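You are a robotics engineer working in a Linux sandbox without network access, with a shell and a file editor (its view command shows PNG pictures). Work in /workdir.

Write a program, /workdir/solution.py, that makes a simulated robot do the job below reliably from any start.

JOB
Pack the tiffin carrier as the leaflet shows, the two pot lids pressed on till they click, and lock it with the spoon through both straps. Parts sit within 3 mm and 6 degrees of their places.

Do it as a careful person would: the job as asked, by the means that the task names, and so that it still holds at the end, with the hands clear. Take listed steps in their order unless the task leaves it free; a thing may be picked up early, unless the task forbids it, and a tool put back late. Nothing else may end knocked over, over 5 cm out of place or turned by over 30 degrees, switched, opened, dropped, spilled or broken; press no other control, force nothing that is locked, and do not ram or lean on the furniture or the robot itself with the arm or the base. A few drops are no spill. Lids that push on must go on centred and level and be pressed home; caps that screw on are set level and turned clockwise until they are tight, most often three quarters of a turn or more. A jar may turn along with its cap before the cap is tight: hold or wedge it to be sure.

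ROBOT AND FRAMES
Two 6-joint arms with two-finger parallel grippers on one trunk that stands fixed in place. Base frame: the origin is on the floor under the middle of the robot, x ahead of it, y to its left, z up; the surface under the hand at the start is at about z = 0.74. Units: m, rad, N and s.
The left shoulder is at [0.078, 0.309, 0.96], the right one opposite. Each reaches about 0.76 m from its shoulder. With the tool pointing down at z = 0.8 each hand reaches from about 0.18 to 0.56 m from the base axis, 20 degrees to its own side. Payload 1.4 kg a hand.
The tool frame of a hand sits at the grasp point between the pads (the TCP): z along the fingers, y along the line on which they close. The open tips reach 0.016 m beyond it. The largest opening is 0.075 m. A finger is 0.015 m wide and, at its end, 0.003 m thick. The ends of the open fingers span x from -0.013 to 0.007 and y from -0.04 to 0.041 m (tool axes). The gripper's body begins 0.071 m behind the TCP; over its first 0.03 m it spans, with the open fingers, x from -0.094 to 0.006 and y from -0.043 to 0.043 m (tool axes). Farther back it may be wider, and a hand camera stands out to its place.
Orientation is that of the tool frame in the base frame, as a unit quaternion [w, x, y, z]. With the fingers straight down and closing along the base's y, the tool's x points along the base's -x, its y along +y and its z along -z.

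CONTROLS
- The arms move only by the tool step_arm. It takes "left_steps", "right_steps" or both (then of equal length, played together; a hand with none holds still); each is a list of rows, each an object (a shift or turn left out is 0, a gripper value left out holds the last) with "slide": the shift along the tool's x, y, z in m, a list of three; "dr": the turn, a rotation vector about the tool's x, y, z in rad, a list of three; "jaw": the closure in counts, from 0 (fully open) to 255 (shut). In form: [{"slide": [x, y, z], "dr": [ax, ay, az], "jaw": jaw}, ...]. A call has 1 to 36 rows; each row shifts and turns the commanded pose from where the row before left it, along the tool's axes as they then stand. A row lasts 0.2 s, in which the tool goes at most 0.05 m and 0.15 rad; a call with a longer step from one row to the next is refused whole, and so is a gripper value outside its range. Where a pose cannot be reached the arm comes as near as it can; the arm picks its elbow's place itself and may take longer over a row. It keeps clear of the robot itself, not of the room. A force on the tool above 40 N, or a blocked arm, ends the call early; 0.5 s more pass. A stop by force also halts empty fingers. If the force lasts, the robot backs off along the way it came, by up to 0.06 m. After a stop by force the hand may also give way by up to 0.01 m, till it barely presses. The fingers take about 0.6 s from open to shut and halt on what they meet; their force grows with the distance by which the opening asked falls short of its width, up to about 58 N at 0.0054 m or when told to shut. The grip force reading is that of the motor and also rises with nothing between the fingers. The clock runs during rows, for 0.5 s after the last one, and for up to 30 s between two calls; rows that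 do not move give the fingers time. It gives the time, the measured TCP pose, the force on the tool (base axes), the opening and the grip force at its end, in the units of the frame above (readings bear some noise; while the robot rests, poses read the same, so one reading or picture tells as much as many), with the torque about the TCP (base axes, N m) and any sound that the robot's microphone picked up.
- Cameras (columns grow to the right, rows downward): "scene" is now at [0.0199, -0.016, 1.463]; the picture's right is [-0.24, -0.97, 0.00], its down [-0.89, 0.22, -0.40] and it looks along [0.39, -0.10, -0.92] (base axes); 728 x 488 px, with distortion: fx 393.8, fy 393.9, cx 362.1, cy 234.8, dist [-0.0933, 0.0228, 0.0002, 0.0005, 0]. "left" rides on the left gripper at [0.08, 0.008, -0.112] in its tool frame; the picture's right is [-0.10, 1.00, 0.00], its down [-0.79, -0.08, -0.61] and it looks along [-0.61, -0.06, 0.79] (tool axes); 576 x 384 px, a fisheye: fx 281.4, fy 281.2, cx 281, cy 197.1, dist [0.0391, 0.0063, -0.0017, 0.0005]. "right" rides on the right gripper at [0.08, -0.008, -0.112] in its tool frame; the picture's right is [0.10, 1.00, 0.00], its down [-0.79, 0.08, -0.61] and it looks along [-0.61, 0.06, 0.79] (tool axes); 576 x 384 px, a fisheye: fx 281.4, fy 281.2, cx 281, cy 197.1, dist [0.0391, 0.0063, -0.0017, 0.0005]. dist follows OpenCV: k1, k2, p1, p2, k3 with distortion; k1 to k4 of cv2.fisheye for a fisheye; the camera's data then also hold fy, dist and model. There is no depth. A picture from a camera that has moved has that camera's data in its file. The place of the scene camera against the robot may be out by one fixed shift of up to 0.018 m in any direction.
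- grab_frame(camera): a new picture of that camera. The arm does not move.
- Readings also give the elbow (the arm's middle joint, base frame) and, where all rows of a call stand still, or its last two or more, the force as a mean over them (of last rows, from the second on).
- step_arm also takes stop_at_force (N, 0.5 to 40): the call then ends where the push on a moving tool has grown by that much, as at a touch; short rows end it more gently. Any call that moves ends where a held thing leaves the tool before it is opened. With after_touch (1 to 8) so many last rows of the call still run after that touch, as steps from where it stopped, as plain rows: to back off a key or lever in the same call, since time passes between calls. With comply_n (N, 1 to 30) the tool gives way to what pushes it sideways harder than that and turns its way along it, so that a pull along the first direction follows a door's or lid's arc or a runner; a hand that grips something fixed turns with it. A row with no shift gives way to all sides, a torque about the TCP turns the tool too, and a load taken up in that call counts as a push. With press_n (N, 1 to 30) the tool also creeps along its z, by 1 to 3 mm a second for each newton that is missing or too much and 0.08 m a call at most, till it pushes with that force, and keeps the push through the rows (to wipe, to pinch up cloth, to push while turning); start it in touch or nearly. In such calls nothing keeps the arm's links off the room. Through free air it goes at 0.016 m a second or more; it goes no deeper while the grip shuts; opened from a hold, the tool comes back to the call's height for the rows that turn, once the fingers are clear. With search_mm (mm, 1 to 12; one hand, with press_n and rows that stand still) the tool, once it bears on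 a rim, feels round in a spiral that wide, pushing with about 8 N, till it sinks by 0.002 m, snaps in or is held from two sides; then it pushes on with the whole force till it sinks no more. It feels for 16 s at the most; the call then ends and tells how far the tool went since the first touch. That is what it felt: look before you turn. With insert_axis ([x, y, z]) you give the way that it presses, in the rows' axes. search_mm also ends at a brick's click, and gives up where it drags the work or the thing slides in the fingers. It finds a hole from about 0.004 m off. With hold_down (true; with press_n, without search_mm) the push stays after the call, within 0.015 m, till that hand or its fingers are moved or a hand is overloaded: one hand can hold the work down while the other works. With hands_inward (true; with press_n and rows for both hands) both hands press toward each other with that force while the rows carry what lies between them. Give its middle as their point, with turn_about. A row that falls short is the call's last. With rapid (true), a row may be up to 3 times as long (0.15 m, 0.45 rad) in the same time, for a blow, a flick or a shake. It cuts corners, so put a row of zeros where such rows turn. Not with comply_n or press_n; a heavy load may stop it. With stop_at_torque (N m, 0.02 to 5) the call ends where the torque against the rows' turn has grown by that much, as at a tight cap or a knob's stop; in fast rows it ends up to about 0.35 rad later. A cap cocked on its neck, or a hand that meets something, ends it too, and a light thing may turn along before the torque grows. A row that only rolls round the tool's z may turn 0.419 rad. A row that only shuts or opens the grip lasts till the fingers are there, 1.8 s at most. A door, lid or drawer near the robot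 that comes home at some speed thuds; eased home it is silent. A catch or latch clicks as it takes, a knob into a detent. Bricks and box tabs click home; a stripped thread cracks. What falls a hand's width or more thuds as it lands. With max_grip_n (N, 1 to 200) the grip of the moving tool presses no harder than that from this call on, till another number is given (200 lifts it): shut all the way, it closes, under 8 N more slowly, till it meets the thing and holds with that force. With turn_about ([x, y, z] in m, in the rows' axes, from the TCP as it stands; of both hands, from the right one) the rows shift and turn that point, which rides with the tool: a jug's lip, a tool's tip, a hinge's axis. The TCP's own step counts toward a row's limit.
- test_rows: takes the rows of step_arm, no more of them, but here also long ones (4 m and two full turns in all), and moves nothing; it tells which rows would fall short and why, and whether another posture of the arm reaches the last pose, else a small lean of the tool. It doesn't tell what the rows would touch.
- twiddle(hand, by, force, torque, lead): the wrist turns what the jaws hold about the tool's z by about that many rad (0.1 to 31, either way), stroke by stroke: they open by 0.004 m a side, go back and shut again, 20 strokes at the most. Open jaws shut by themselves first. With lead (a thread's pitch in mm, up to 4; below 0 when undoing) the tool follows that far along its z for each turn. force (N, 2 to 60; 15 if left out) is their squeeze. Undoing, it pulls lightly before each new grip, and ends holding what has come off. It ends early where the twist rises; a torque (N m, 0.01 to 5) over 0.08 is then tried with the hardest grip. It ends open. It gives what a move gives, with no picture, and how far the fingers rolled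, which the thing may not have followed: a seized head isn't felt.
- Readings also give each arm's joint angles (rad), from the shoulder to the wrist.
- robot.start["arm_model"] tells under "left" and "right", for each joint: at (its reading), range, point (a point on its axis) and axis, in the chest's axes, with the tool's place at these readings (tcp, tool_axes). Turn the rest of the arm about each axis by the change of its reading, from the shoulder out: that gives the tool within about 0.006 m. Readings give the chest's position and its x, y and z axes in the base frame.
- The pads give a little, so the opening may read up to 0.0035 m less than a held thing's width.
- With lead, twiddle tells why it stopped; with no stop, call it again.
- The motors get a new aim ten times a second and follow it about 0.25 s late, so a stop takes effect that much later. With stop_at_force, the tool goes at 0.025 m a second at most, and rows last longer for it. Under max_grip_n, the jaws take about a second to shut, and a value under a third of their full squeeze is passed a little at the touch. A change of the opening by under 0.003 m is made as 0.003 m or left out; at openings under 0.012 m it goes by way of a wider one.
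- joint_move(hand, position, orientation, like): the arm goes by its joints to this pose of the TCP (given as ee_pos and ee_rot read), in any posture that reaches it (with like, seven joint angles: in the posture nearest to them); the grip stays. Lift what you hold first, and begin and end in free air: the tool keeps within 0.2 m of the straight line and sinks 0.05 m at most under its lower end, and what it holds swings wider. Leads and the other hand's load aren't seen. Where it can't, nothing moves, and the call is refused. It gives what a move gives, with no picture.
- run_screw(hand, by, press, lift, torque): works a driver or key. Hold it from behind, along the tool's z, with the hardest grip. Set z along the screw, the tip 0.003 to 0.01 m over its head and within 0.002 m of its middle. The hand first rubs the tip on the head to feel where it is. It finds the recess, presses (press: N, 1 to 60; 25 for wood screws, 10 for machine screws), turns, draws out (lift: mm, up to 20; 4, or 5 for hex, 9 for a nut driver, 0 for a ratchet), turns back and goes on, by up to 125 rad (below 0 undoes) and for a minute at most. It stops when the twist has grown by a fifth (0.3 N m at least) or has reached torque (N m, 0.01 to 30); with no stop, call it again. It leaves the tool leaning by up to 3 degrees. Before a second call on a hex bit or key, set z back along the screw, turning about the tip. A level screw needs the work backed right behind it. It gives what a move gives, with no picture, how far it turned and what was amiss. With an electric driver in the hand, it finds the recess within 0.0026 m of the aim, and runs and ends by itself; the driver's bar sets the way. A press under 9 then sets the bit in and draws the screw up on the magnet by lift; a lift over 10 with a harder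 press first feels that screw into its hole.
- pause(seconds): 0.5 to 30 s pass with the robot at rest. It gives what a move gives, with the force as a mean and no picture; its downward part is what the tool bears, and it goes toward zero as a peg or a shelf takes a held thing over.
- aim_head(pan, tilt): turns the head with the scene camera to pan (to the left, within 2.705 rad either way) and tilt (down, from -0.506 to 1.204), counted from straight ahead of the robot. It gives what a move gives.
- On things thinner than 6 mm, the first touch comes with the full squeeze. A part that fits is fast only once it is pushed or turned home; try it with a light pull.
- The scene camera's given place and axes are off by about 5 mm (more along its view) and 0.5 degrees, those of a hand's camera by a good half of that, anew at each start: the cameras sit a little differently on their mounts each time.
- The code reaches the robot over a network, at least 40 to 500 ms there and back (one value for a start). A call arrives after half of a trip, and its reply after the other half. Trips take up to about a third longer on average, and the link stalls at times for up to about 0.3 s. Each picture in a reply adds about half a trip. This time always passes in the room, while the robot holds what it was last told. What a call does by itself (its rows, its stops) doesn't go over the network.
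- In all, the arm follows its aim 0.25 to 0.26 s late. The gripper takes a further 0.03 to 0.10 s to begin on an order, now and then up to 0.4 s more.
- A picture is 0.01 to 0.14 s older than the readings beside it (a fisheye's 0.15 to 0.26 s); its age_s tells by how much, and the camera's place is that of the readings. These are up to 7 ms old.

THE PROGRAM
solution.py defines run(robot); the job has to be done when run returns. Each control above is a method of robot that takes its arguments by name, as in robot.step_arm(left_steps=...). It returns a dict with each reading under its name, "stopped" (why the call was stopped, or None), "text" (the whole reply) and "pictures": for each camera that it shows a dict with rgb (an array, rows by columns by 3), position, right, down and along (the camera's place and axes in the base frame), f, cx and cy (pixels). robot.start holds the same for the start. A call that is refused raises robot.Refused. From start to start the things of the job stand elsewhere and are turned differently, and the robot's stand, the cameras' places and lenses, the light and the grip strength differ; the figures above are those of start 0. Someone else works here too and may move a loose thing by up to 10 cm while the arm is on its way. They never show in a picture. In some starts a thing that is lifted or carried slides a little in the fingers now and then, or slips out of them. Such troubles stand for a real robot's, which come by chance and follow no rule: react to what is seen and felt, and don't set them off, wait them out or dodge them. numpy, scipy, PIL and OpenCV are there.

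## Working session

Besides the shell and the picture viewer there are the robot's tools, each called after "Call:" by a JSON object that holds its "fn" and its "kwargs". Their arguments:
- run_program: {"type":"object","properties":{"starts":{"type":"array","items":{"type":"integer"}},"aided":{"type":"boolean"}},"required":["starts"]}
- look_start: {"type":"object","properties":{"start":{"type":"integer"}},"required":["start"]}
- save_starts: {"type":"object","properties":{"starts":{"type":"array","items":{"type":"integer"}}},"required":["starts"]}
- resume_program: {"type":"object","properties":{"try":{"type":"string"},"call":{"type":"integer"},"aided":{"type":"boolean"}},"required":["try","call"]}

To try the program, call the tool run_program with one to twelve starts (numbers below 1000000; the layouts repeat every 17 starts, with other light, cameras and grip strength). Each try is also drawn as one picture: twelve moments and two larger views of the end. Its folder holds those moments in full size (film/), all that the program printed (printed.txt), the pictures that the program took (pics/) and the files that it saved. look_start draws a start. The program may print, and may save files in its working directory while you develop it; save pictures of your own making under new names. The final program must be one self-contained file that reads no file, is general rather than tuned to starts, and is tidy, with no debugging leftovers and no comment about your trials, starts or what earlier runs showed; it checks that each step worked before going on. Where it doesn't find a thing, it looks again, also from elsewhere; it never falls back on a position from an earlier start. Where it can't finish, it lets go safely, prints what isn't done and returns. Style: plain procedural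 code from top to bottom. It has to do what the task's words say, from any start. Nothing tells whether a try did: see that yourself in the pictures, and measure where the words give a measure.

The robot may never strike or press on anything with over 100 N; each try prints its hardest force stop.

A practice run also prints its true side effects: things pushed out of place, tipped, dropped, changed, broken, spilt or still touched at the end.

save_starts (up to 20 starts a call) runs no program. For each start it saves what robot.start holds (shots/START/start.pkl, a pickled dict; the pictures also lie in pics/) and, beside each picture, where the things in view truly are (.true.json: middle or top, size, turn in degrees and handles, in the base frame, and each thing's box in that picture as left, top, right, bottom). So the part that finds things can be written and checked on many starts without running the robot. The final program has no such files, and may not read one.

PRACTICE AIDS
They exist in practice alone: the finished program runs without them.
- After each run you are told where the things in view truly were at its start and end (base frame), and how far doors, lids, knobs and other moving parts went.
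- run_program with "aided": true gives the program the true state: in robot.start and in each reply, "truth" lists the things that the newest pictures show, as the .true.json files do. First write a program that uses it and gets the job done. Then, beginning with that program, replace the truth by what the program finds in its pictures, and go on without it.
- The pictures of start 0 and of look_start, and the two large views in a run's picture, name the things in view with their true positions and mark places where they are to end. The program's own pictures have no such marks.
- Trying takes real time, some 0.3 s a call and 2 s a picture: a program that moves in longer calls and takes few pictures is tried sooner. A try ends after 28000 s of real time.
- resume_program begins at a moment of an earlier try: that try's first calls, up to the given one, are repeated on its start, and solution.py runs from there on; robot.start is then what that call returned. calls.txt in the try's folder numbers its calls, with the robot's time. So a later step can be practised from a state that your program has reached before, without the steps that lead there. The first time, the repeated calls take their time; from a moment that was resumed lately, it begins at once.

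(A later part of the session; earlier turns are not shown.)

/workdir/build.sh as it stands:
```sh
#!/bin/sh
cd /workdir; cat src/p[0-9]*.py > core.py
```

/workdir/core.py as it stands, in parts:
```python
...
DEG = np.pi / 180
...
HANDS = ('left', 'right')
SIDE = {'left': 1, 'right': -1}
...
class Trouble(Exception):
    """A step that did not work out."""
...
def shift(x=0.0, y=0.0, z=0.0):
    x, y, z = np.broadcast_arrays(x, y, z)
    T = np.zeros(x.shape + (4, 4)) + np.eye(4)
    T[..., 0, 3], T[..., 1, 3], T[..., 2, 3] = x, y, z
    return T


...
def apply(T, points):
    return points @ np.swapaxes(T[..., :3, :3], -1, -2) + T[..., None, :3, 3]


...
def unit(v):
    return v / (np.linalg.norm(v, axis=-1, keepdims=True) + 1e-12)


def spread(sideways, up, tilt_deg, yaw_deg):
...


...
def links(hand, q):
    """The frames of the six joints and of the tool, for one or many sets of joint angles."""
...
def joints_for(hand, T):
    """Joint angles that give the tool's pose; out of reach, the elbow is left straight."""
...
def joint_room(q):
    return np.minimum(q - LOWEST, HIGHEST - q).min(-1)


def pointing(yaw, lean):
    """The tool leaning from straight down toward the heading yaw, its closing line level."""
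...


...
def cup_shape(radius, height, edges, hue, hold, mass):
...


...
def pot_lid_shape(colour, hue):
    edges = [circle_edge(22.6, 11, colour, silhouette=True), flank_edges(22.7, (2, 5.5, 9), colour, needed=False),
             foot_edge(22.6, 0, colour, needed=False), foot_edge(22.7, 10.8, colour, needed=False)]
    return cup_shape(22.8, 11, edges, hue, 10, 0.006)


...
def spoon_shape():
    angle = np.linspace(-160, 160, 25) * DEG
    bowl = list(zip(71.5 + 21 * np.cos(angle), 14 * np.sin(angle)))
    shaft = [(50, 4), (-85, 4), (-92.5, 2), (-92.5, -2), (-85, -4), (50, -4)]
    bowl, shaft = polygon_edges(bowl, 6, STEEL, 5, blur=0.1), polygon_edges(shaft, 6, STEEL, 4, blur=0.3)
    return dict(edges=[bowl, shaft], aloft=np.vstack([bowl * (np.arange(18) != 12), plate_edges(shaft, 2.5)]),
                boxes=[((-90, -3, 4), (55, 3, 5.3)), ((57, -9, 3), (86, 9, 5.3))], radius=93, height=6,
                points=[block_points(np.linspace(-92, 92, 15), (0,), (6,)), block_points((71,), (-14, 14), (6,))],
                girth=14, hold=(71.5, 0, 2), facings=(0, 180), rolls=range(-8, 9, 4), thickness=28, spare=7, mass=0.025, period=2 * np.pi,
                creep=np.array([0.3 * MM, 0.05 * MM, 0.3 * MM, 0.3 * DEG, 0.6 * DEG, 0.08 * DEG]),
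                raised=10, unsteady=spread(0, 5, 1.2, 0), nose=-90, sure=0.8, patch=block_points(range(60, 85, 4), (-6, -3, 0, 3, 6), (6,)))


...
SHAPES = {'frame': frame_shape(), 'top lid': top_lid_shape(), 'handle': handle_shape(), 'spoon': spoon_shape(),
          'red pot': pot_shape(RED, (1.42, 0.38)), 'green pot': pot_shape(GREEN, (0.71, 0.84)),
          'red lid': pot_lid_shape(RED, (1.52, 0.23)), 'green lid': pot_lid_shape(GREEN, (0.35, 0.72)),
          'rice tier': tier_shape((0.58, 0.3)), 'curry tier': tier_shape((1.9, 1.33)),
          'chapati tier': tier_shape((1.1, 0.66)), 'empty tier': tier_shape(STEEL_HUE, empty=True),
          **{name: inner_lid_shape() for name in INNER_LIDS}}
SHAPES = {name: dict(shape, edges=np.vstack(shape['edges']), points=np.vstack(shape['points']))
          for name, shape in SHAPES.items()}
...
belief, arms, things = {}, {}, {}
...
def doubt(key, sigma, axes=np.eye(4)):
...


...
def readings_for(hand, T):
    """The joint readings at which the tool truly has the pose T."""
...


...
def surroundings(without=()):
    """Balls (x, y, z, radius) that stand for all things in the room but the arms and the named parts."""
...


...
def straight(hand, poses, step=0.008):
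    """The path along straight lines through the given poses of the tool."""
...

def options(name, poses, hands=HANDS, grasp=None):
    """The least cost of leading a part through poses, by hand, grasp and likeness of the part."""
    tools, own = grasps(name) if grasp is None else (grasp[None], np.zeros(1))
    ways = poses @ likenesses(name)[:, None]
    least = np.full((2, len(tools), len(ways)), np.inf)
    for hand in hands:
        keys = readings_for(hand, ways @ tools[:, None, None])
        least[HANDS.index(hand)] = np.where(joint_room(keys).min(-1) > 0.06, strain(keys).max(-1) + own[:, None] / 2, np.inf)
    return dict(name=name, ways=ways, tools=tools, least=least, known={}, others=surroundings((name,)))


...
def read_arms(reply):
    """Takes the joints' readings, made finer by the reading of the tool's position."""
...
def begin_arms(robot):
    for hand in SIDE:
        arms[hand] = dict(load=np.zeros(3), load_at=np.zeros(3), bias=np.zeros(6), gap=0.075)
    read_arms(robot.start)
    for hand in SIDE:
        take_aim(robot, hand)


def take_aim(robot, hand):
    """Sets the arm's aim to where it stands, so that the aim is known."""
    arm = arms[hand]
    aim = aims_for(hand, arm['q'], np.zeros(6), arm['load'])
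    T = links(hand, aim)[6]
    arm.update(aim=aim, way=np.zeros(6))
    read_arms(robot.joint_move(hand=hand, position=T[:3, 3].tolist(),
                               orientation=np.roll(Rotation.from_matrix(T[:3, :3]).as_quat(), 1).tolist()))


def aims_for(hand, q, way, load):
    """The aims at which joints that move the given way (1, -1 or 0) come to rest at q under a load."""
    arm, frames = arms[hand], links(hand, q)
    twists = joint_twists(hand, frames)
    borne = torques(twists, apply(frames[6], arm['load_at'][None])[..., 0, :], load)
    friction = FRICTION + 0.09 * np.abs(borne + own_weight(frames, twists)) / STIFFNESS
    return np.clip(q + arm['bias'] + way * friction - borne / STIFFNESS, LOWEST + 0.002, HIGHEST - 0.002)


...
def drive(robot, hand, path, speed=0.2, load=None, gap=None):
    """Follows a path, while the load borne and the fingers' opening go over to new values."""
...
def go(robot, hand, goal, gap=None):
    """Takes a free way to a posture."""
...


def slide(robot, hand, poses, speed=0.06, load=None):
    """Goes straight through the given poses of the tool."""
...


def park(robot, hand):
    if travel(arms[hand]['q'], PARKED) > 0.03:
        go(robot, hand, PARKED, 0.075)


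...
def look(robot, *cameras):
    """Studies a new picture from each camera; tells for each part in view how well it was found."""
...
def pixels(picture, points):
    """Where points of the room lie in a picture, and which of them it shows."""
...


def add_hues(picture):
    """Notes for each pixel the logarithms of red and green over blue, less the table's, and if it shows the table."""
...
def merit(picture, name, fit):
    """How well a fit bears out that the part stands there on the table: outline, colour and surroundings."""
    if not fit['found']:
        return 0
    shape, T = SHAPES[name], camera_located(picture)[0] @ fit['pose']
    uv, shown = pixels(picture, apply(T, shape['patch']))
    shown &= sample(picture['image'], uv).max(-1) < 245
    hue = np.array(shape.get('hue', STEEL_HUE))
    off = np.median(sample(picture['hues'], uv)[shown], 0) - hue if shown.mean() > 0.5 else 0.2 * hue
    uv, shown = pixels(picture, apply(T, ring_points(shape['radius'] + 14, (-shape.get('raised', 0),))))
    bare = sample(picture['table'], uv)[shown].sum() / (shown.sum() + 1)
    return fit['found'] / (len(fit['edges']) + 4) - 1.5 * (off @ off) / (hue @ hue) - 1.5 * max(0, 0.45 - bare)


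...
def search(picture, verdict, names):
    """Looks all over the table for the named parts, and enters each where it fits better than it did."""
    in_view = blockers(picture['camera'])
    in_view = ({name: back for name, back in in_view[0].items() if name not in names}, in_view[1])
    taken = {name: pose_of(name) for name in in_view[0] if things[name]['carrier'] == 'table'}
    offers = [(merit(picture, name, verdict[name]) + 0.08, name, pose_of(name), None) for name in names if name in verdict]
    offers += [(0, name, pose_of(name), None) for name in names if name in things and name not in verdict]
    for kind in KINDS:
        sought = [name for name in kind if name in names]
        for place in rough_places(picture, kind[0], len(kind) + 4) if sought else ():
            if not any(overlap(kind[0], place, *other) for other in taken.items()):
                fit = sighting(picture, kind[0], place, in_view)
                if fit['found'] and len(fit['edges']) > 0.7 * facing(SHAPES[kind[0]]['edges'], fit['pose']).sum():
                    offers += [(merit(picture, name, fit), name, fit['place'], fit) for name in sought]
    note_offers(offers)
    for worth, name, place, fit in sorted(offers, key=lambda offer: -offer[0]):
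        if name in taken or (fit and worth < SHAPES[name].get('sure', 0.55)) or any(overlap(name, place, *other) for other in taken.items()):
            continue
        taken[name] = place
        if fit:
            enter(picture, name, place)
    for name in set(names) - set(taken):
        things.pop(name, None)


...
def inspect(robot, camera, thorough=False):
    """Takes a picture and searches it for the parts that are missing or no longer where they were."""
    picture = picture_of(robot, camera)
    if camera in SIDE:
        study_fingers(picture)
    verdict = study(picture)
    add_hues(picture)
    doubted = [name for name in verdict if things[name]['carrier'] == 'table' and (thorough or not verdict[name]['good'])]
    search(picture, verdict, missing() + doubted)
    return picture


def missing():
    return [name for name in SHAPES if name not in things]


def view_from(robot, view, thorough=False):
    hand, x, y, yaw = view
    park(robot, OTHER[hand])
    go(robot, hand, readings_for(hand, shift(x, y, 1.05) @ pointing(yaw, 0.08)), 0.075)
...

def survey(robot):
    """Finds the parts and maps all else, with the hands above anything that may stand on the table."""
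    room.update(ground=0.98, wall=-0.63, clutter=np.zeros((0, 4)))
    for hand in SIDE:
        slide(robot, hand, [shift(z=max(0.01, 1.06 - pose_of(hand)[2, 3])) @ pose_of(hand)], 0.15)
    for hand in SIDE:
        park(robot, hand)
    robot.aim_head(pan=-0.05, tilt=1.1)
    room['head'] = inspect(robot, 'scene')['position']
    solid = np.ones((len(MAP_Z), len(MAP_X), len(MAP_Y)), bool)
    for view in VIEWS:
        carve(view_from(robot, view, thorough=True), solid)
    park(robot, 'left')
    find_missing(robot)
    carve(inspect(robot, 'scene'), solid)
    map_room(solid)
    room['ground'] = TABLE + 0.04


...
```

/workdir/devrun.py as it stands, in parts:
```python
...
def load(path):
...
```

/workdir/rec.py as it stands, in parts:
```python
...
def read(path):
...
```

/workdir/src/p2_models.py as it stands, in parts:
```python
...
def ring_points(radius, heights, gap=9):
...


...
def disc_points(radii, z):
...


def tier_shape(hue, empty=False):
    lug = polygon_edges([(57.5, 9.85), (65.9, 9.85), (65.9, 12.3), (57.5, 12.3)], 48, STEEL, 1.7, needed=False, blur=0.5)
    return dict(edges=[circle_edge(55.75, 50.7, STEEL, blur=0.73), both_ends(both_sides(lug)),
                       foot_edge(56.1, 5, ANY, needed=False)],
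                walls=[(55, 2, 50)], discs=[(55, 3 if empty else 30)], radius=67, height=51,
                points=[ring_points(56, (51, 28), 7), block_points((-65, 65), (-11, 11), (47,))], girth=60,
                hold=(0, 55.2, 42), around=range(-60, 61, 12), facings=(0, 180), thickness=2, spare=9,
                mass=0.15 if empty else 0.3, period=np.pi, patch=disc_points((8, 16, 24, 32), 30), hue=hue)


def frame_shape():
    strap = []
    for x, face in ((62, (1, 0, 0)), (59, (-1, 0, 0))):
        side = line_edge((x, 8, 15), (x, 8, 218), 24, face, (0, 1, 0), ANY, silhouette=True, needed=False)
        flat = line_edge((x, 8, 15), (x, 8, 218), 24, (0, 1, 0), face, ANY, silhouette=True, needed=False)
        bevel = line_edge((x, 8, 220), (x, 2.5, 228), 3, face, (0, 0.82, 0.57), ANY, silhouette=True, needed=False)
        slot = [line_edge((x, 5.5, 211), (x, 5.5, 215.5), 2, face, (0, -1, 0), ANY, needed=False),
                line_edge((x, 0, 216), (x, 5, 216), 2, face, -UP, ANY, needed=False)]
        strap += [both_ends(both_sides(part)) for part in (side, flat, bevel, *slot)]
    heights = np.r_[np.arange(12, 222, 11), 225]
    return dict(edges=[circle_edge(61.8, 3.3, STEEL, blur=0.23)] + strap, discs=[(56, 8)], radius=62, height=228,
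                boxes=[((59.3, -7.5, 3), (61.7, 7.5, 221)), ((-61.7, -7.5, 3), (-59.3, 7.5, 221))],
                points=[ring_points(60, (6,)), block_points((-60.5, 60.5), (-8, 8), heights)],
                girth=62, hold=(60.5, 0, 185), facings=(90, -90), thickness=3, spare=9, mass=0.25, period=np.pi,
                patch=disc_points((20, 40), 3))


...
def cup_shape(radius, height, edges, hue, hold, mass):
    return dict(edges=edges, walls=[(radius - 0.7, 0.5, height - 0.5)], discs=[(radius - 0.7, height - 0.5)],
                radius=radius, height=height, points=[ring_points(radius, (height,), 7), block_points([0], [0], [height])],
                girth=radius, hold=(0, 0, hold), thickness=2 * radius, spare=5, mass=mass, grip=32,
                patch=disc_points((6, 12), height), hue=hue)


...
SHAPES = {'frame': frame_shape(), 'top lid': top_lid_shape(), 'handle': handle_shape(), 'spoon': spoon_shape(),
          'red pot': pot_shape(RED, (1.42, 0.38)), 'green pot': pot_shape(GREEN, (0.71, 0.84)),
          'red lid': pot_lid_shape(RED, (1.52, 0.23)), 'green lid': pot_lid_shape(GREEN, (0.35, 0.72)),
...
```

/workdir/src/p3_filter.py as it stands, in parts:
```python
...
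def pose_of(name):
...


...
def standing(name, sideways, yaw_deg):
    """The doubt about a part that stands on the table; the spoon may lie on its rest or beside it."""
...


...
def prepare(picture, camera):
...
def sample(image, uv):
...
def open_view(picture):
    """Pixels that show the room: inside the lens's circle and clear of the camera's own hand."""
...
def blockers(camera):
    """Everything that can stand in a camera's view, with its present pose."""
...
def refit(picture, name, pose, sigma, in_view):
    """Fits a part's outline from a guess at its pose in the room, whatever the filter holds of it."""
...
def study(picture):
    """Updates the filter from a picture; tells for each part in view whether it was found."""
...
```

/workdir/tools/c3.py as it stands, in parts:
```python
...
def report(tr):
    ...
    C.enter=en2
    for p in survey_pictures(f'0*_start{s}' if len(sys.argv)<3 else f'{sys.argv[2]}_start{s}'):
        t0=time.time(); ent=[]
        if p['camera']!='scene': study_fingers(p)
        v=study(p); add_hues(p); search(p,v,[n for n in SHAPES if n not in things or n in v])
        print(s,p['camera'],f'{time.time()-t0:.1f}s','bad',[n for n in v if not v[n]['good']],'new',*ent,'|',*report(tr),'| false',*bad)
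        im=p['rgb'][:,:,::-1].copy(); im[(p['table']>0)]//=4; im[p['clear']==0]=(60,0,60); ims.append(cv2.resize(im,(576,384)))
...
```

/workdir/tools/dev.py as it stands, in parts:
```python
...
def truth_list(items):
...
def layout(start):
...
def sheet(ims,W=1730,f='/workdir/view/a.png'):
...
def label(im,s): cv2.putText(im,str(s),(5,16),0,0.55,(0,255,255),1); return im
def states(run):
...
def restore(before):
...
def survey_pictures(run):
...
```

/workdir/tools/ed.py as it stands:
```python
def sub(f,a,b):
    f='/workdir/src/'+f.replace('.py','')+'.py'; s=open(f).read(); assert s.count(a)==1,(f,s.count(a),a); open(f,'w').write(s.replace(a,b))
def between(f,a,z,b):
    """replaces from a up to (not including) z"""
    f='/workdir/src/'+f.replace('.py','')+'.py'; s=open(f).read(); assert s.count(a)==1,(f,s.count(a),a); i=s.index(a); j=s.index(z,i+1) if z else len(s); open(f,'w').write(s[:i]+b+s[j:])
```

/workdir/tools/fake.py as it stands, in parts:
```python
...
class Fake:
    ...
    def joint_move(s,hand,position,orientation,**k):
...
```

```bash
cd /workdir/tools; export OMP_NUM_THREADS=1; cat > c4.py <<'E'
from dev import *
for run,calls in eval(sys.argv[1]):
    tr=truth_list(layout(int(run.split('start')[1])))
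    for n,cam,pic,before,res in states(run):
        if n>max(calls): break
        if n in calls:
            restore(before); p=prepare(pic,cam); v=study(p); add_hues(p)
            def no(offers):
                for w,name,T,f in offers:
                    if name[:3] in ('red','gre') and (w>0.3 or not f):
                        k=min(tr,key=lambda k:np.linalg.norm(T[:2,3]-tr[k][:2,3])); d=np.linalg.norm(T[:2,3]-tr[k][:2,3]); f2=f or v.get(name)
                        print('   ',name,'new' if f else 'old',f'{w:.2f} at',k,f'{d*1e3:.0f}mm',f2 and f"{f2['found']:.0f}/{len(f2['edges'])} dist {np.linalg.norm(f2['pose'][:3,3]):.2f}")
            C.note_offers=no; print(run,n,cam,missing())
            search(p,v,missing()+[k for k in v if things[k]['carrier']=='table'])
E
python c4.py "[('023_start52',(16,19)),('023_start54',(7,10,16,19,21)),('023_start56',(7,10,12,16)),('023_start58',(10,14))]"; sed -n 1,8p ../runs/023_start54/trace.txt | cut -c1-150
```

```text
023_start52 16 right ['green lid']
    red lid old 0.81 at red lid 10mm 56/72 dist 0.44
    red pot old 0.85 at red pot 11mm 29/31 dist 0.76
    red pot new 0.89 at red lid 5mm 51/52 dist 0.44
    red pot new 0.31 at red pot 23mm 29/52 dist 0.73
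    red lid new 0.72 at red lid 10mm 55/72 dist 0.44
    red lid new 0.46 at red pot 14mm 39/73 dist 0.76
023_start52 19 left ['red lid', 'green lid']
    green pot old 0.89 at green pot 12mm 47/52 dist 0.50
    red pot old -0.97 at red lid 4mm 4/52 dist 0.65
    red pot new 0.66 at red lid 29mm 40/52 dist 0.63
    red pot new 0.65 at red pot 12mm 39/52 dist 0.62
    green pot new 0.83 at green pot 12mm 48/52 dist 0.50
    red lid new 0.72 at red lid 11mm 56/73 dist 0.64
    red lid new 0.56 at red pot 20mm 46/73 dist 0.64
023_start54 10 right ['curry tier']
    red lid old 0.63 at red lid 10mm 55/72 dist 0.62
    green lid old 0.61 at green lid 10mm 49/73 dist 0.67
    green pot old 0.64 at green pot 13mm 33/33 dist 1.06
    red pot old -0.30 at red pot 14mm 21/29 dist 1.12
    red pot new 0.66 at red lid 16mm 45/52 dist 0.60
    red pot new 0.50 at curry tier 30mm 38/52 dist 1.00
    green pot new 0.51 at green lid 18mm 44/52 dist 0.66
    red lid new 0.55 at red lid 10mm 55/72 dist 0.62
    green lid new 0.53 at green lid 10mm 49/73 dist 0.67
023_start54 16 right ['curry tier']
    green lid old 0.72 at green lid 10mm 53/72 dist 0.46
    red pot old 0.11 at red lid 14mm 3/52 dist 0.43
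    green pot old 0.58 at green pot 12mm 14/20 dist 0.81
    red pot new 0.91 at red lid 7mm 52/52 dist 0.43
    green pot new 0.66 at green lid 6mm 49/52 dist 0.46
    green lid new 0.65 at green lid 9mm 53/72 dist 0.46
023_start54 19 left ['curry tier']
    green lid old 0.90 at green lid 7mm 63/73 dist 0.62
    red pot old -0.93 at red lid 5mm 5/52 dist 0.67
    green pot old 0.86 at green pot 9mm 45/52 dist 0.66
    red pot new 0.71 at red lid 25mm 42/52 dist 0.65
    red pot new 0.44 at red lid 38mm 27/52 dist 0.64
    green pot new 0.61 at green lid 22mm 45/52 dist 0.60
    green pot new 0.79 at green pot 9mm 46/52 dist 0.66
    green lid new 0.82 at green lid 8mm 63/73 dist 0.62
023_start54 21 left []
    green lid old 0.84 at green lid 6mm 59/73 dist 0.51
    red pot old 0.48 at red lid 24mm 13/24 dist 0.53
    red lid old -0.88 at red pot 38mm 2/73 dist 0.64
    green pot old 0.98 at green pot 8mm 52/52 dist 0.65
    red pot new 0.69 at red pot 8mm 41/52 dist 0.62
    green pot new 0.56 at green lid 15mm 42/52 dist 0.50
    green pot new 0.91 at green pot 7mm 52/52 dist 0.65
    red lid new 0.60 at red pot 26mm 49/73 dist 0.63
    green lid new 0.76 at green lid 6mm 59/73 dist 0.51
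023_start56 10 right []
    green lid old 0.60 at green lid 4mm 51/73 dist 0.60
    red pot old -0.14 at red lid 6mm 2/52 dist 0.55
    green pot old 0.81 at green pot 7mm 47/48 dist 0.98
    red pot new 0.73 at red lid 12mm 48/52 dist 0.54
    green pot new 0.50 at green lid 15mm 46/52 dist 0.59
    green pot new 0.68 at green pot 7mm 47/52 dist 0.98
    green pot new 0.40 at green pot 291mm 26/52 dist 1.14
    green lid new 0.53 at green lid 4mm 52/73 dist 0.60
023_start56 12 right []
    green lid old 0.66 at green lid 4mm 53/72 dist 0.50
    red pot old 0.17 at red lid 12mm 7/52 dist 0.46
    red lid old 0.22 at red pot 20mm 12/73 dist 0.86
    red pot new 0.85 at red lid 6mm 50/52 dist 0.46
    red pot new 0.84 at red pot 6mm 48/52 dist 0.84
    red pot new 0.34 at red pot 32mm 27/52 dist 0.81
    red lid new 0.65 at red lid 4mm 53/72 dist 0.47
    red lid new 0.56 at red pot 32mm 53/73 dist 0.87
    red lid new 0.37 at red pot 11mm 29/73 dist 0.85
    green lid new 0.58 at green lid 4mm 53/72 dist 0.50
023_start56 16 right []
    green lid old 0.82 at green lid 4mm 57/71 dist 0.43
    red pot old 0.15 at red lid 5mm 6/52 dist 0.42
    red lid old 0.47 at red pot 31mm 24/55 dist 0.76
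    green pot old 0.95 at green pot 7mm 50/52 dist 0.72
    red pot new 0.90 at red lid 1mm 52/52 dist 0.42
    red pot new 0.91 at red pot 6mm 51/52 dist 0.74
    green pot new 0.73 at green lid 2mm 52/52 dist 0.43
    green pot new 0.86 at green pot 7mm 50/52 dist 0.72
    red lid new 0.93 at red lid 4mm 68/69 dist 0.42
    red lid new 0.39 at red pot 13mm 30/73 dist 0.74
    green lid new 0.72 at green lid 4mm 56/71 dist 0.43
    green lid new 0.44 at green pot 30mm 53/73 dist 0.74
023_start58 10 right []
    green lid old 0.57 at green lid 14mm 51/73 dist 0.58
    red lid old 0.61 at red lid 15mm 25/43 dist 0.68
    green pot old 0.88 at green pot 17mm 52/52 dist 0.94
    red pot old 0.94 at red pot 18mm 52/52 dist 1.01
    red pot new 0.86 at red pot 18mm 52/52 dist 1.01
    green pot new 0.47 at green lid 21mm 45/52 dist 0.57
    green pot new 0.79 at green pot 17mm 52/52 dist 0.94
    red lid new 0.60 at red pot 44mm 54/73 dist 1.04
    red lid new 0.43 at red pot 22mm 34/73 dist 1.02
    green lid new 0.46 at green lid 14mm 49/73 dist 0.58
    green lid new 0.54 at green pot 40mm 52/74 dist 0.97
023_start58 14 right []
    green pot old 0.84 at green pot 14mm 25/27 dist 0.68
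    red lid old 0.40 at red pot 44mm 17/37 dist 0.77
    red pot old 0.96 at red pot 16mm 52/52 dist 0.74
    red pot new 0.79 at red lid 12mm 46/52 dist 0.46
    red pot new 0.88 at red pot 16mm 52/52 dist 0.74
    red lid new 0.70 at red lid 13mm 53/72 dist 0.47
    red lid new 0.63 at red pot 33mm 55/73 dist 0.77
   m[3] t=5 l rows 11 miss [-2 5 2 -186 2 -1] bias [0 0 0 0 0 0] w 74.9 F [-2.4 1.5 -2.5]
   m[4] t=8 r rows 11 miss [-1 2 2 -150 -2 0] bias [0 0 0 0 0 0] w 74.9 F [-1.0 -0.6 -2.4]
   m[5] t=14 l rows 29 miss [-4 1 -1 -2 -8 -2] bias [0 0 0 0 0 0] w 74.9 F [1.8 1.0 1.3]
   m[6] t=21 r rows 29 miss [6 -6 8 -6 11 5] bias [0 0 0 0 0 0] w 74.9 F [1.3 -1.7 1.3]
   p[8] scene 
   m[9] t=35 r rows 19 miss [-4 9 -6 -21 -1 -2] bias [-2 2 -3 2 -3 -2] w 74.9 F [-0.4 0.0 -0.3]
   p[10] right frae:0.88/15
  REENTER[10] red pot right moved [-377 -511] turned -0
```

```bash
cd /workdir/tools; export OMP_NUM_THREADS=1; cat > c5.py <<'E'
from dev import *
rows=[]; stats={}
for run in ('023_start52','023_start54','023_start56','023_start58','023_start61','023_start64'):
    S=[]
    for s in states(run):
        if len(S)>=11: break
        S.append(s)
    restore(S[-1][3]); final={n:pose_of(n) for n in things}; bx=belief['x'].copy(); th=pickle.dumps(things); tiles={}
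    for n,cam,pic,before,res in S[:10]:
        restore(before); belief['x'][:]=bx; things.clear(); things.update(pickle.loads(th))
        p=prepare(pic,cam); p['clear']=open_view(p); add_hues(p); iv=blockers(cam)
        logs=np.log(p['image']+2); tab=np.median(logs[p['table']>0],0)
        for name in ('red pot','red lid','green pot','green lid'):
            f=refit(p,name,final[name],standing(name,3,1),iv)
            if not f['found'] or len(f['edges'])<45: continue
            uv,sh=pixels(p,apply(f['place'],SHAPES[name]['patch'])); v=sample(logs,uv)[0]-tab
            uv2,_=pixels(p,apply(f['place'],ring_points(19,(SHAPES[name]['height'],),3))); w=sample(logs,uv2)[0]-tab
            stats.setdefault(name,[]).append(np.r_[np.median(v,0),v[:,1].std(),np.median(w,0),f['found']/len(f['edges']),np.linalg.norm(f['pose'][:3,3])])
            c=uv[0].mean(0); d=np.linalg.norm(f['pose'][:3,3])
            if name[:3]=='red': tiles.setdefault(name,[]).append((d,cv2.resize(cv2.getRectSubPix(p['rgb'][:,:,::-1].copy(),(44,44),tuple(c)),(132,132),interpolation=cv2.INTER_CUBIC)[::-1 if cam!='scene' else 1]))
    for name in ('red pot','red lid'):
        t=sorted(tiles.get(name,[]),key=lambda e:e[0])[:6]; rows+=[label(a.copy(),f'{d:.2f}') for d,a in t]+[np.zeros((132,132,3),np.uint8)]*(6-len(t))
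sheet(rows,132*12)
for n,v in stats.items(): v=np.array(v); print(n,len(v)); print(np.percentile(v,(3,50,97),axis=0))
E
python c5.py
```

```text
red pot 39
[[ 0.58 -0.62 -1.06  0.02  0.36 -0.56 -0.74  0.77  0.47]
 [ 0.66 -0.43 -0.87  0.04  0.44 -0.4  -0.52  0.87  0.74]
 [ 0.76 -0.18 -0.46  0.08  0.57 -0.11 -0.23  0.98  1.05]]
red lid 38
[[ 0.54 -0.85 -1.1   0.01  0.45 -0.8  -1.    0.59  0.43]
 [ 0.76 -0.65 -0.88  0.03  0.7  -0.57 -0.77  0.76  0.63]
 [ 0.9   0.04 -0.15  0.07  0.85 -0.01 -0.2   0.98  0.89]]
green pot 37
[[-0.11  0.09 -0.86  0.02 -0.28 -0.04 -0.6   0.88  0.47]
 [ 0.04  0.2  -0.71  0.02 -0.15  0.05 -0.44  0.94  0.72]
 [ 0.26  0.31 -0.27  0.04  0.08  0.13 -0.21  1.    1.04]]
green lid 41
[[-0.51 -0.09 -0.81  0.01 -0.49 -0.13 -0.75  0.51  0.44]
 [-0.21  0.21 -0.55  0.02 -0.18  0.17 -0.5   0.72  0.61]
 [ 0.31  0.42 -0.08  0.2   0.27  0.37 -0.11  0.87  0.87]]
```

View /workdir/view/a.png

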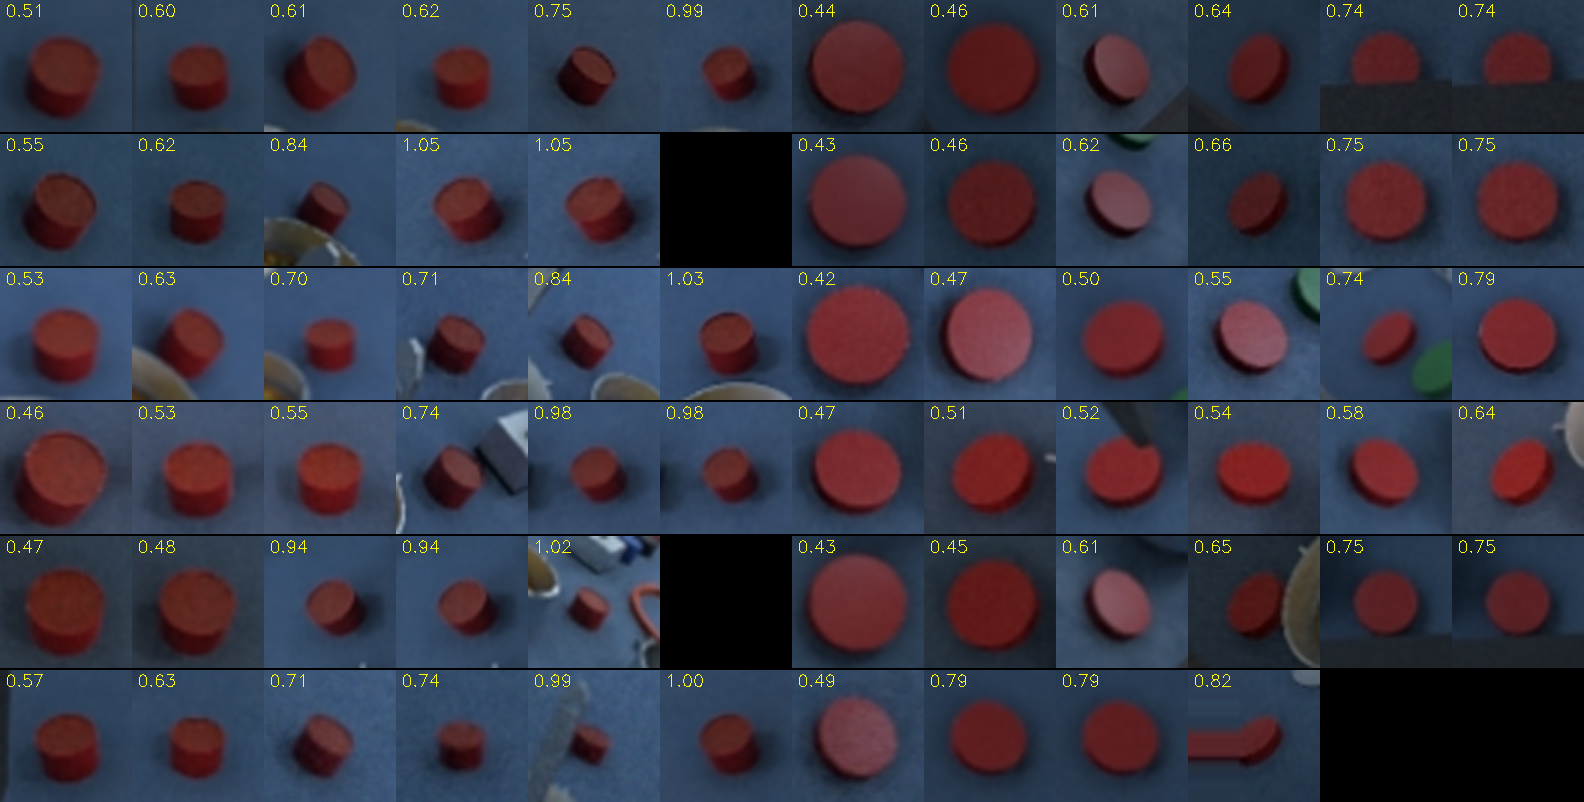

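```bash
cd /workdir/tools; export OMP_NUM_THREADS=1; cat > c6.py <<'E'
from dev import *
stats={}
for run in ('023_start52','023_start54','023_start56','023_start58','023_start61','023_start64'):
    S=[]
    for s in states(run):
        if len(S)>=11: break
        S.append(s)
    restore(S[-1][3]); final={n:pose_of(n) for n in things}; bx=belief['x'].copy(); th=pickle.dumps(things); one={}
    for n,cam,pic,before,res in S[:10]:
        restore(before); belief['x'][:]=bx; things.clear(); things.update(pickle.loads(th))
        p=prepare(pic,cam); p['clear']=open_view(p); add_hues(p); iv=blockers(cam)
        for name in ('red pot','red lid','green pot','green lid'):
            f=refit(p,name,final[name],standing(name,3,1),iv)
            if not f['found'] or len(f['edges'])<45: continue
            uv,sh=pixels(p,apply(f['place'],SHAPES[name]['patch'])); h=np.median(sample(p['hues'],uv)[0],0)
            one.setdefault(name,[]).append(f"{np.arctan2(h[1],h[0])/DEG:.0f}({np.hypot(*h):.1f})")
    for n in one: stats.setdefault(n,[]).append(' '.join(one[n]))
for n in stats: print(n,np.arctan2(*SHAPES[n]['hue'][::-1])/DEG); print('\n'.join('   '+s for s in stats[n]))
E
python c6.py
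```

```text
red pot 14.981632572390922
   14(1.6) 13(1.1) 14(1.4) 15(1.7) 15(1.7) 15(1.6) 15(1.7) 15(1.7)
   15(1.6) 14(1.3) 15(1.7) 15(1.6) 15(1.6)
   15(1.6) 14(1.4) 14(1.4) 14(1.6) 15(1.7) 15(1.7) 15(1.7)
   15(1.5) 14(1.2) 14(1.2) 16(1.7) 16(1.7) 15(1.4) 15(1.5)
   14(1.4) 13(1.1) 16(1.7) 16(1.5) 14(1.4)
   15(1.6) 11(1.1) 14(1.3) 14(1.4) 16(1.7) 16(1.8) 15(1.6)
red lid 8.604481593092656
   8(1.6) 10(1.0) 8(1.4) 8(1.7) 8(1.9) 8(1.6)
   8(1.6) 11(1.0) 9(1.4) 8(1.6) 8(1.8) 8(1.6)
   8(1.7) 10(1.1) 9(1.3) 8(1.6) 8(1.6) 8(1.7) 8(1.7)
   8(1.8) 9(1.7) 9(1.6) 8(1.8) 8(1.7) 8(1.8) 8(1.7) 9(1.8) 8(1.8)
   8(1.6) 9(1.0) 8(1.4) 9(1.7) 8(1.8) 8(1.6)
   8(1.7) 9(1.1) 8(1.5) 8(1.7)
green pot 49.7942320666306
   49(1.1) 50(1.2) 49(1.2) 47(0.9) 49(1.1)
   51(1.2) 50(1.0) 51(1.2) 51(1.2) 50(1.3) 51(1.2)
   50(1.2) 48(0.8) 48(0.9) 49(1.0) 51(1.2) 50(1.2) 50(1.1) 50(1.2) 50(1.2)
   50(1.1) 47(0.8) 51(1.3) 50(1.2) 49(1.1)
   51(1.2) 50(0.8) 49(1.0) 51(1.4) 50(1.3) 50(1.3) 51(1.2)
   50(1.1) 48(0.8) 50(1.3) 50(1.2) 50(1.1)
green lid 64.07509849244555
   65(0.8) 52(0.6) 69(0.9) 66(0.8)
   64(0.8) 53(0.6) 51(0.7) 56(0.7) 65(0.8) 66(0.8) 66(0.9) 65(0.8)
   65(0.8) 53(0.6) 52(0.6) 59(0.7) 66(0.8) 66(0.8) 66(0.8) 66(0.8)
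   65(0.8) 51(0.6) 62(0.8) 64(0.8) 66(0.9) 65(0.8)
   65(0.9) 64(0.8) 64(0.9) 63(0.8) 66(0.9) 65(0.9) 65(1.0) 65(0.9) 47(0.6) 65(0.9)
   62(0.8) 53(0.6) 53(0.6) 66(0.8) 63(0.8)
```

```bash
cd /workdir/tools; export OMP_NUM_THREADS=1; cp -r ../src /tmp/src_023; python - <<'E'
from ed import *
# colours
sub('p2_models',"patch=disc_points((6, 12), height), hue=hue)","patch=disc_points((6, 12), height), hue=hue, pure=True)")
sub('p2_models',"(1.42, 0.38)), 'green pot'","(1.47, 0.39)), 'green pot'")
sub('p2_models',"facings=(0, 180), thickness=2, spare=9,","facings=(0, 180), thickness=4, spare=8,")
sub('p2_models',"facings=(90, -90), thickness=3, spare=9,","facings=(90, -90), thickness=4, spare=8.5,")
sub('p6_find',"""    return fit['found'] / (len(fit['edges']) + 4) - 1.5 * (off @ off) / (hue @ hue) - 1.5 * max(0, 0.45 - bare)""",
"""    tinge = min(0.3, (off @ unit(hue[::-1] * (1, -1)) / 0.3) ** 2) if shape.get('pure') else 0
    return fit['found'] / (len(fit['edges']) + 4) - 1.5 * (off @ off) / (hue @ hue) - tinge - 1.5 * max(0, 0.45 - bare)""")
sub('p6_find',"merit(picture, name, verdict[name]) + 0.08,","merit(picture, name, verdict[name]) + 0.12,")
E
cd ..; ./build.sh; cd tools; python - <<'E'
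import re
s=open('c3.py').read()
s=s.replace("for p in survey_pictures(","for p in itertools.islice(survey_pictures(").replace("f'{sys.argv[2]}_start{s}'):","f'{sys.argv[2]}_start{s}'),10):")
s=s.replace("print(s,p['camera'],f'{time.time()-t0:.1f}s','bad',[n for n in v if not v[n]['good']],'new',*ent,'|',*report(tr),'| false',*bad)","print(s,p['camera'][0],'new',*(ent if len(ent)<8 else [len(ent)]),'|',*report(tr),'|',*bad) if ent or report(tr) else 0")
s=s.replace("search(p,v,[n for n in SHAPES if n not in things or n in v])","search(p,v,[n for n in SHAPES if n not in things or n in v and (p['camera']!='scene' or not v[n]['good'])])")
open('c3.py','w').write(s)
E
(python c3.py "(52,54,56)" 023 > /tmp/a.txt 2>&1 &  python c3.py "(58,61,64)" 023 > /tmp/b.txt 2>&1; wait); cut -c1-150 /tmp/a.txt /tmp/b.txt
```

```text
52 s new 13 | red lid:MISSING green lid:MISSING | frame@0.32,0.38:0.51
52 r new redd | green lid:MISSING | spoon@0.70,-0.26:0.54
52 r new | green lid:MISSING |
52 r new | green lid:MISSING |
52 r new | green lid:MISSING | spoon@0.70,-0.29:0.52
52 l new | green lid:MISSING | spoon@0.70,-0.18:0.62
52 l new | green lid:MISSING |
52 l new | green lid:MISSING |
52 l new gred | |
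54 s new 14 | curry tier:MISSING |
54 r new | curry tier:MISSING |
54 r new | curry tier:MISSING | spoon@0.56,-0.32:0.72
54 r new | curry tier:MISSING |
54 r new | curry tier:MISSING | spoon@0.17,0.46:0.52
54 l new curr | | handle@0.18,-0.11:0.52 spoon@0.56,-0.31:0.71 spoon@0.66,0.61:0.70
56 s new 15 | | spoon@0.69,0.57:0.69
58 s new 15 | | frame@0.36,0.29:0.52 spoon@0.63,0.54:0.74
61 s new 15 | |
64 s new 15 | | spoon@0.57,0.51:0.63
```

```bash
cd /workdir/tools; export OMP_NUM_THREADS=1; python - <<'E'
from ed import *
sub('p2_models',"    return cup_shape(22.8, 11, edges, hue, 10, 0.006)","    return dict(cup_shape(22.8, 11, edges, hue, 10, 0.006), sure=0.47)")
sub('p2_models',"raised=10, unsteady=spread(0, 5, 1.2, 0), nose=-90, sure=0.8,","raised=10, unsteady=spread(0, 5, 1.2, 0), nose=-90, tap=1.9, sure=0.8,")
# moving
between('p5_move','def take_aim','def aims_for','''def take_aim(robot, hand):
    """Sets the arm's aim to where it stands, so that the aim is known."""
    arm = arms[hand]
    arm['aim'] = aims_for(hand, arm['q'], np.zeros(6), arm['load'])
    T = links(hand, arm['aim'])[6]
    try:
        read_arms(robot.joint_move(hand=hand, position=T[:3, 3].tolist(),
                                   orientation=np.roll(Rotation.from_matrix(T[:3, :3]).as_quat(), 1).tolist()))
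    except robot.Refused:
        arm['aim'] = arm['q']


''')
sub('p5_move','''def park(robot, hand):''','''def rise(robot, hand, height, speed=0.06):
    """Goes straight up, as far as the joints allow."""
    path = straight(hand, [pose_of(hand), shift(z=height) @ pose_of(hand)], 0.004)
    drive(robot, hand, path[np.minimum.accumulate(joint_room(path) > min(0.03, joint_room(path[0]) - 0.004))], speed)


def park(robot, hand):''')
sub('p5_move',"bias=np.zeros(6), gap=0.075)","bias=np.zeros(6), gap=0.075, way=None)")
# planning
sub('p4_plan',"def options(name, poses, hands=HANDS, grasp=None):","def options(name, poses, hands=HANDS, grasp=None, graze=0.0):")
sub('p4_plan',"known={}, others=surroundings((name,)))","known={}, others=surroundings((name,)) - (0, 0, 0, graze))")
# finding
sub('p6_find',"""    doubted = [name for name in verdict if things[name]['carrier'] == 'table' and (thorough or not verdict[name]['good'])]
    search(picture, verdict, missing() + doubted)
    return picture
""","""    doubted = [name for name in verdict if things[name]['carrier'] == 'table' and (thorough or not verdict[name]['good'])]
    search(picture, verdict, missing() + [name for name in doubted if name != 'frame' or not packed('rice tier')])
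    return dict(picture, verdict=verdict)


def packed(name):
    return name in things and things[name].get('packed', False)


def carrier_seen(verdict):
    return any(fit['good'] for name, fit in verdict.items() if name == 'frame' or packed(name))
""")
sub('p6_find','''def survey(robot):''','''def find_carrier(robot):
    """Looks for the loaded carrier farther and farther around where it stood, from the head and from a hand."""
    for reach in (0, 10, 40):
        for camera in ('scene', 'right'):
            if camera in SIDE:
                x, y = pose_of('frame')[:2, 3]
                go(robot, camera, readings_for(camera, shift(x - 0.06, y, 1.09) @ pointing(0.4, 0.3)), 0.075)
            doubt('frame', spread(reach, 0, 0, reach / 5))
            if carrier_seen(look(robot, camera)):
                return
        park(robot, 'right')
    raise Trouble('the carrier is not to be seen')


def survey(robot):''')
sub('p6_find',"""        slide(robot, hand, [shift(z=max(0.01, 1.06 - pose_of(hand)[2, 3])) @ pose_of(hand)], 0.15)""","""        rise(robot, hand, max(0.01, 1.06 - pose_of(hand)[2, 3]), 0.15)""")
E
grep -n "LOWEST\b" ../src/p1_math.py; python - <<'E'
import pickle,sys
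sys.path.insert(0,'/workdir')
from core import *
for s in range(17):
    o=pickle.load(open(f'/workdir/shots/{s}/start.pkl','rb'))
    out=[]
    for h in SIDE:
        q=np.delete(o[h+'_joint angles'],2); T=links(h,q)[6]; q2=joints_for(h,shift(z=1.06-T[2,3])@T)
        out.append(f"{h[0]} z{T[2,3]:.3f} q4 {q[3]:.2f}->{q2[3]:.2f} room {joint_room(q):.2f}")
    print(s,*out)
E
```

```text
118:LOWEST = np.array([-2.0, -1.2, CRANK + 0.35, -1.535, 0.035, -2.059])
177:    return np.minimum(q - LOWEST, HIGHEST - q).min(-1)
0 l z0.981 q4 1.33->1.65 room 0.21 r z0.983 q4 1.35->1.68 room 0.19
1 l z1.018 q4 1.47->1.65 room 0.07 r z0.983 q4 1.35->1.67 room 0.19
2 l z0.985 q4 1.37->1.70 room 0.16 r z1.011 q4 1.45->1.66 room 0.08
3 l z0.984 q4 1.33->1.65 room 0.20 r z0.982 q4 1.32->1.64 room 0.22
4 l z0.982 q4 1.33->1.65 room 0.20 r z0.981 q4 1.32->1.64 room 0.22
5 l z1.022 q4 1.48->1.64 room 0.05 r z0.983 q4 1.34->1.66 room 0.20
6 l z0.984 q4 1.36->1.69 room 0.17 r z0.981 q4 1.32->1.65 room 0.21
7 l z0.984 q4 1.33->1.64 room 0.20 r z0.984 q4 1.33->1.65 room 0.20
8 l z0.984 q4 1.34->1.65 room 0.20 r z0.984 q4 1.36->1.68 room 0.18
9 l z0.984 q4 1.39->1.74 room 0.15 r z0.983 q4 1.34->1.66 room 0.20
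10 l z0.983 q4 1.33->1.65 room 0.20 r z0.983 q4 1.38->1.73 room 0.16
11 l z0.985 q4 1.37->1.70 room 0.16 r z1.019 q4 1.47->1.64 room 0.07
12 l z0.984 q4 1.38->1.73 room 0.15 r z0.983 q4 1.34->1.67 room 0.19
13 l z0.983 q4 1.33->1.64 room 0.21 r z0.983 q4 1.33->1.64 room 0.21
14 l z0.982 q4 1.32->1.65 room 0.21 r z0.981 q4 1.32->1.65 room 0.21
15 l z0.983 q4 1.35->1.68 room 0.18 r z0.981 q4 1.31->1.64 room 0.22
16 l z1.005 q4 1.44->1.68 room 0.09 r z0.983 q4 1.40->1.74 room 0.14
```

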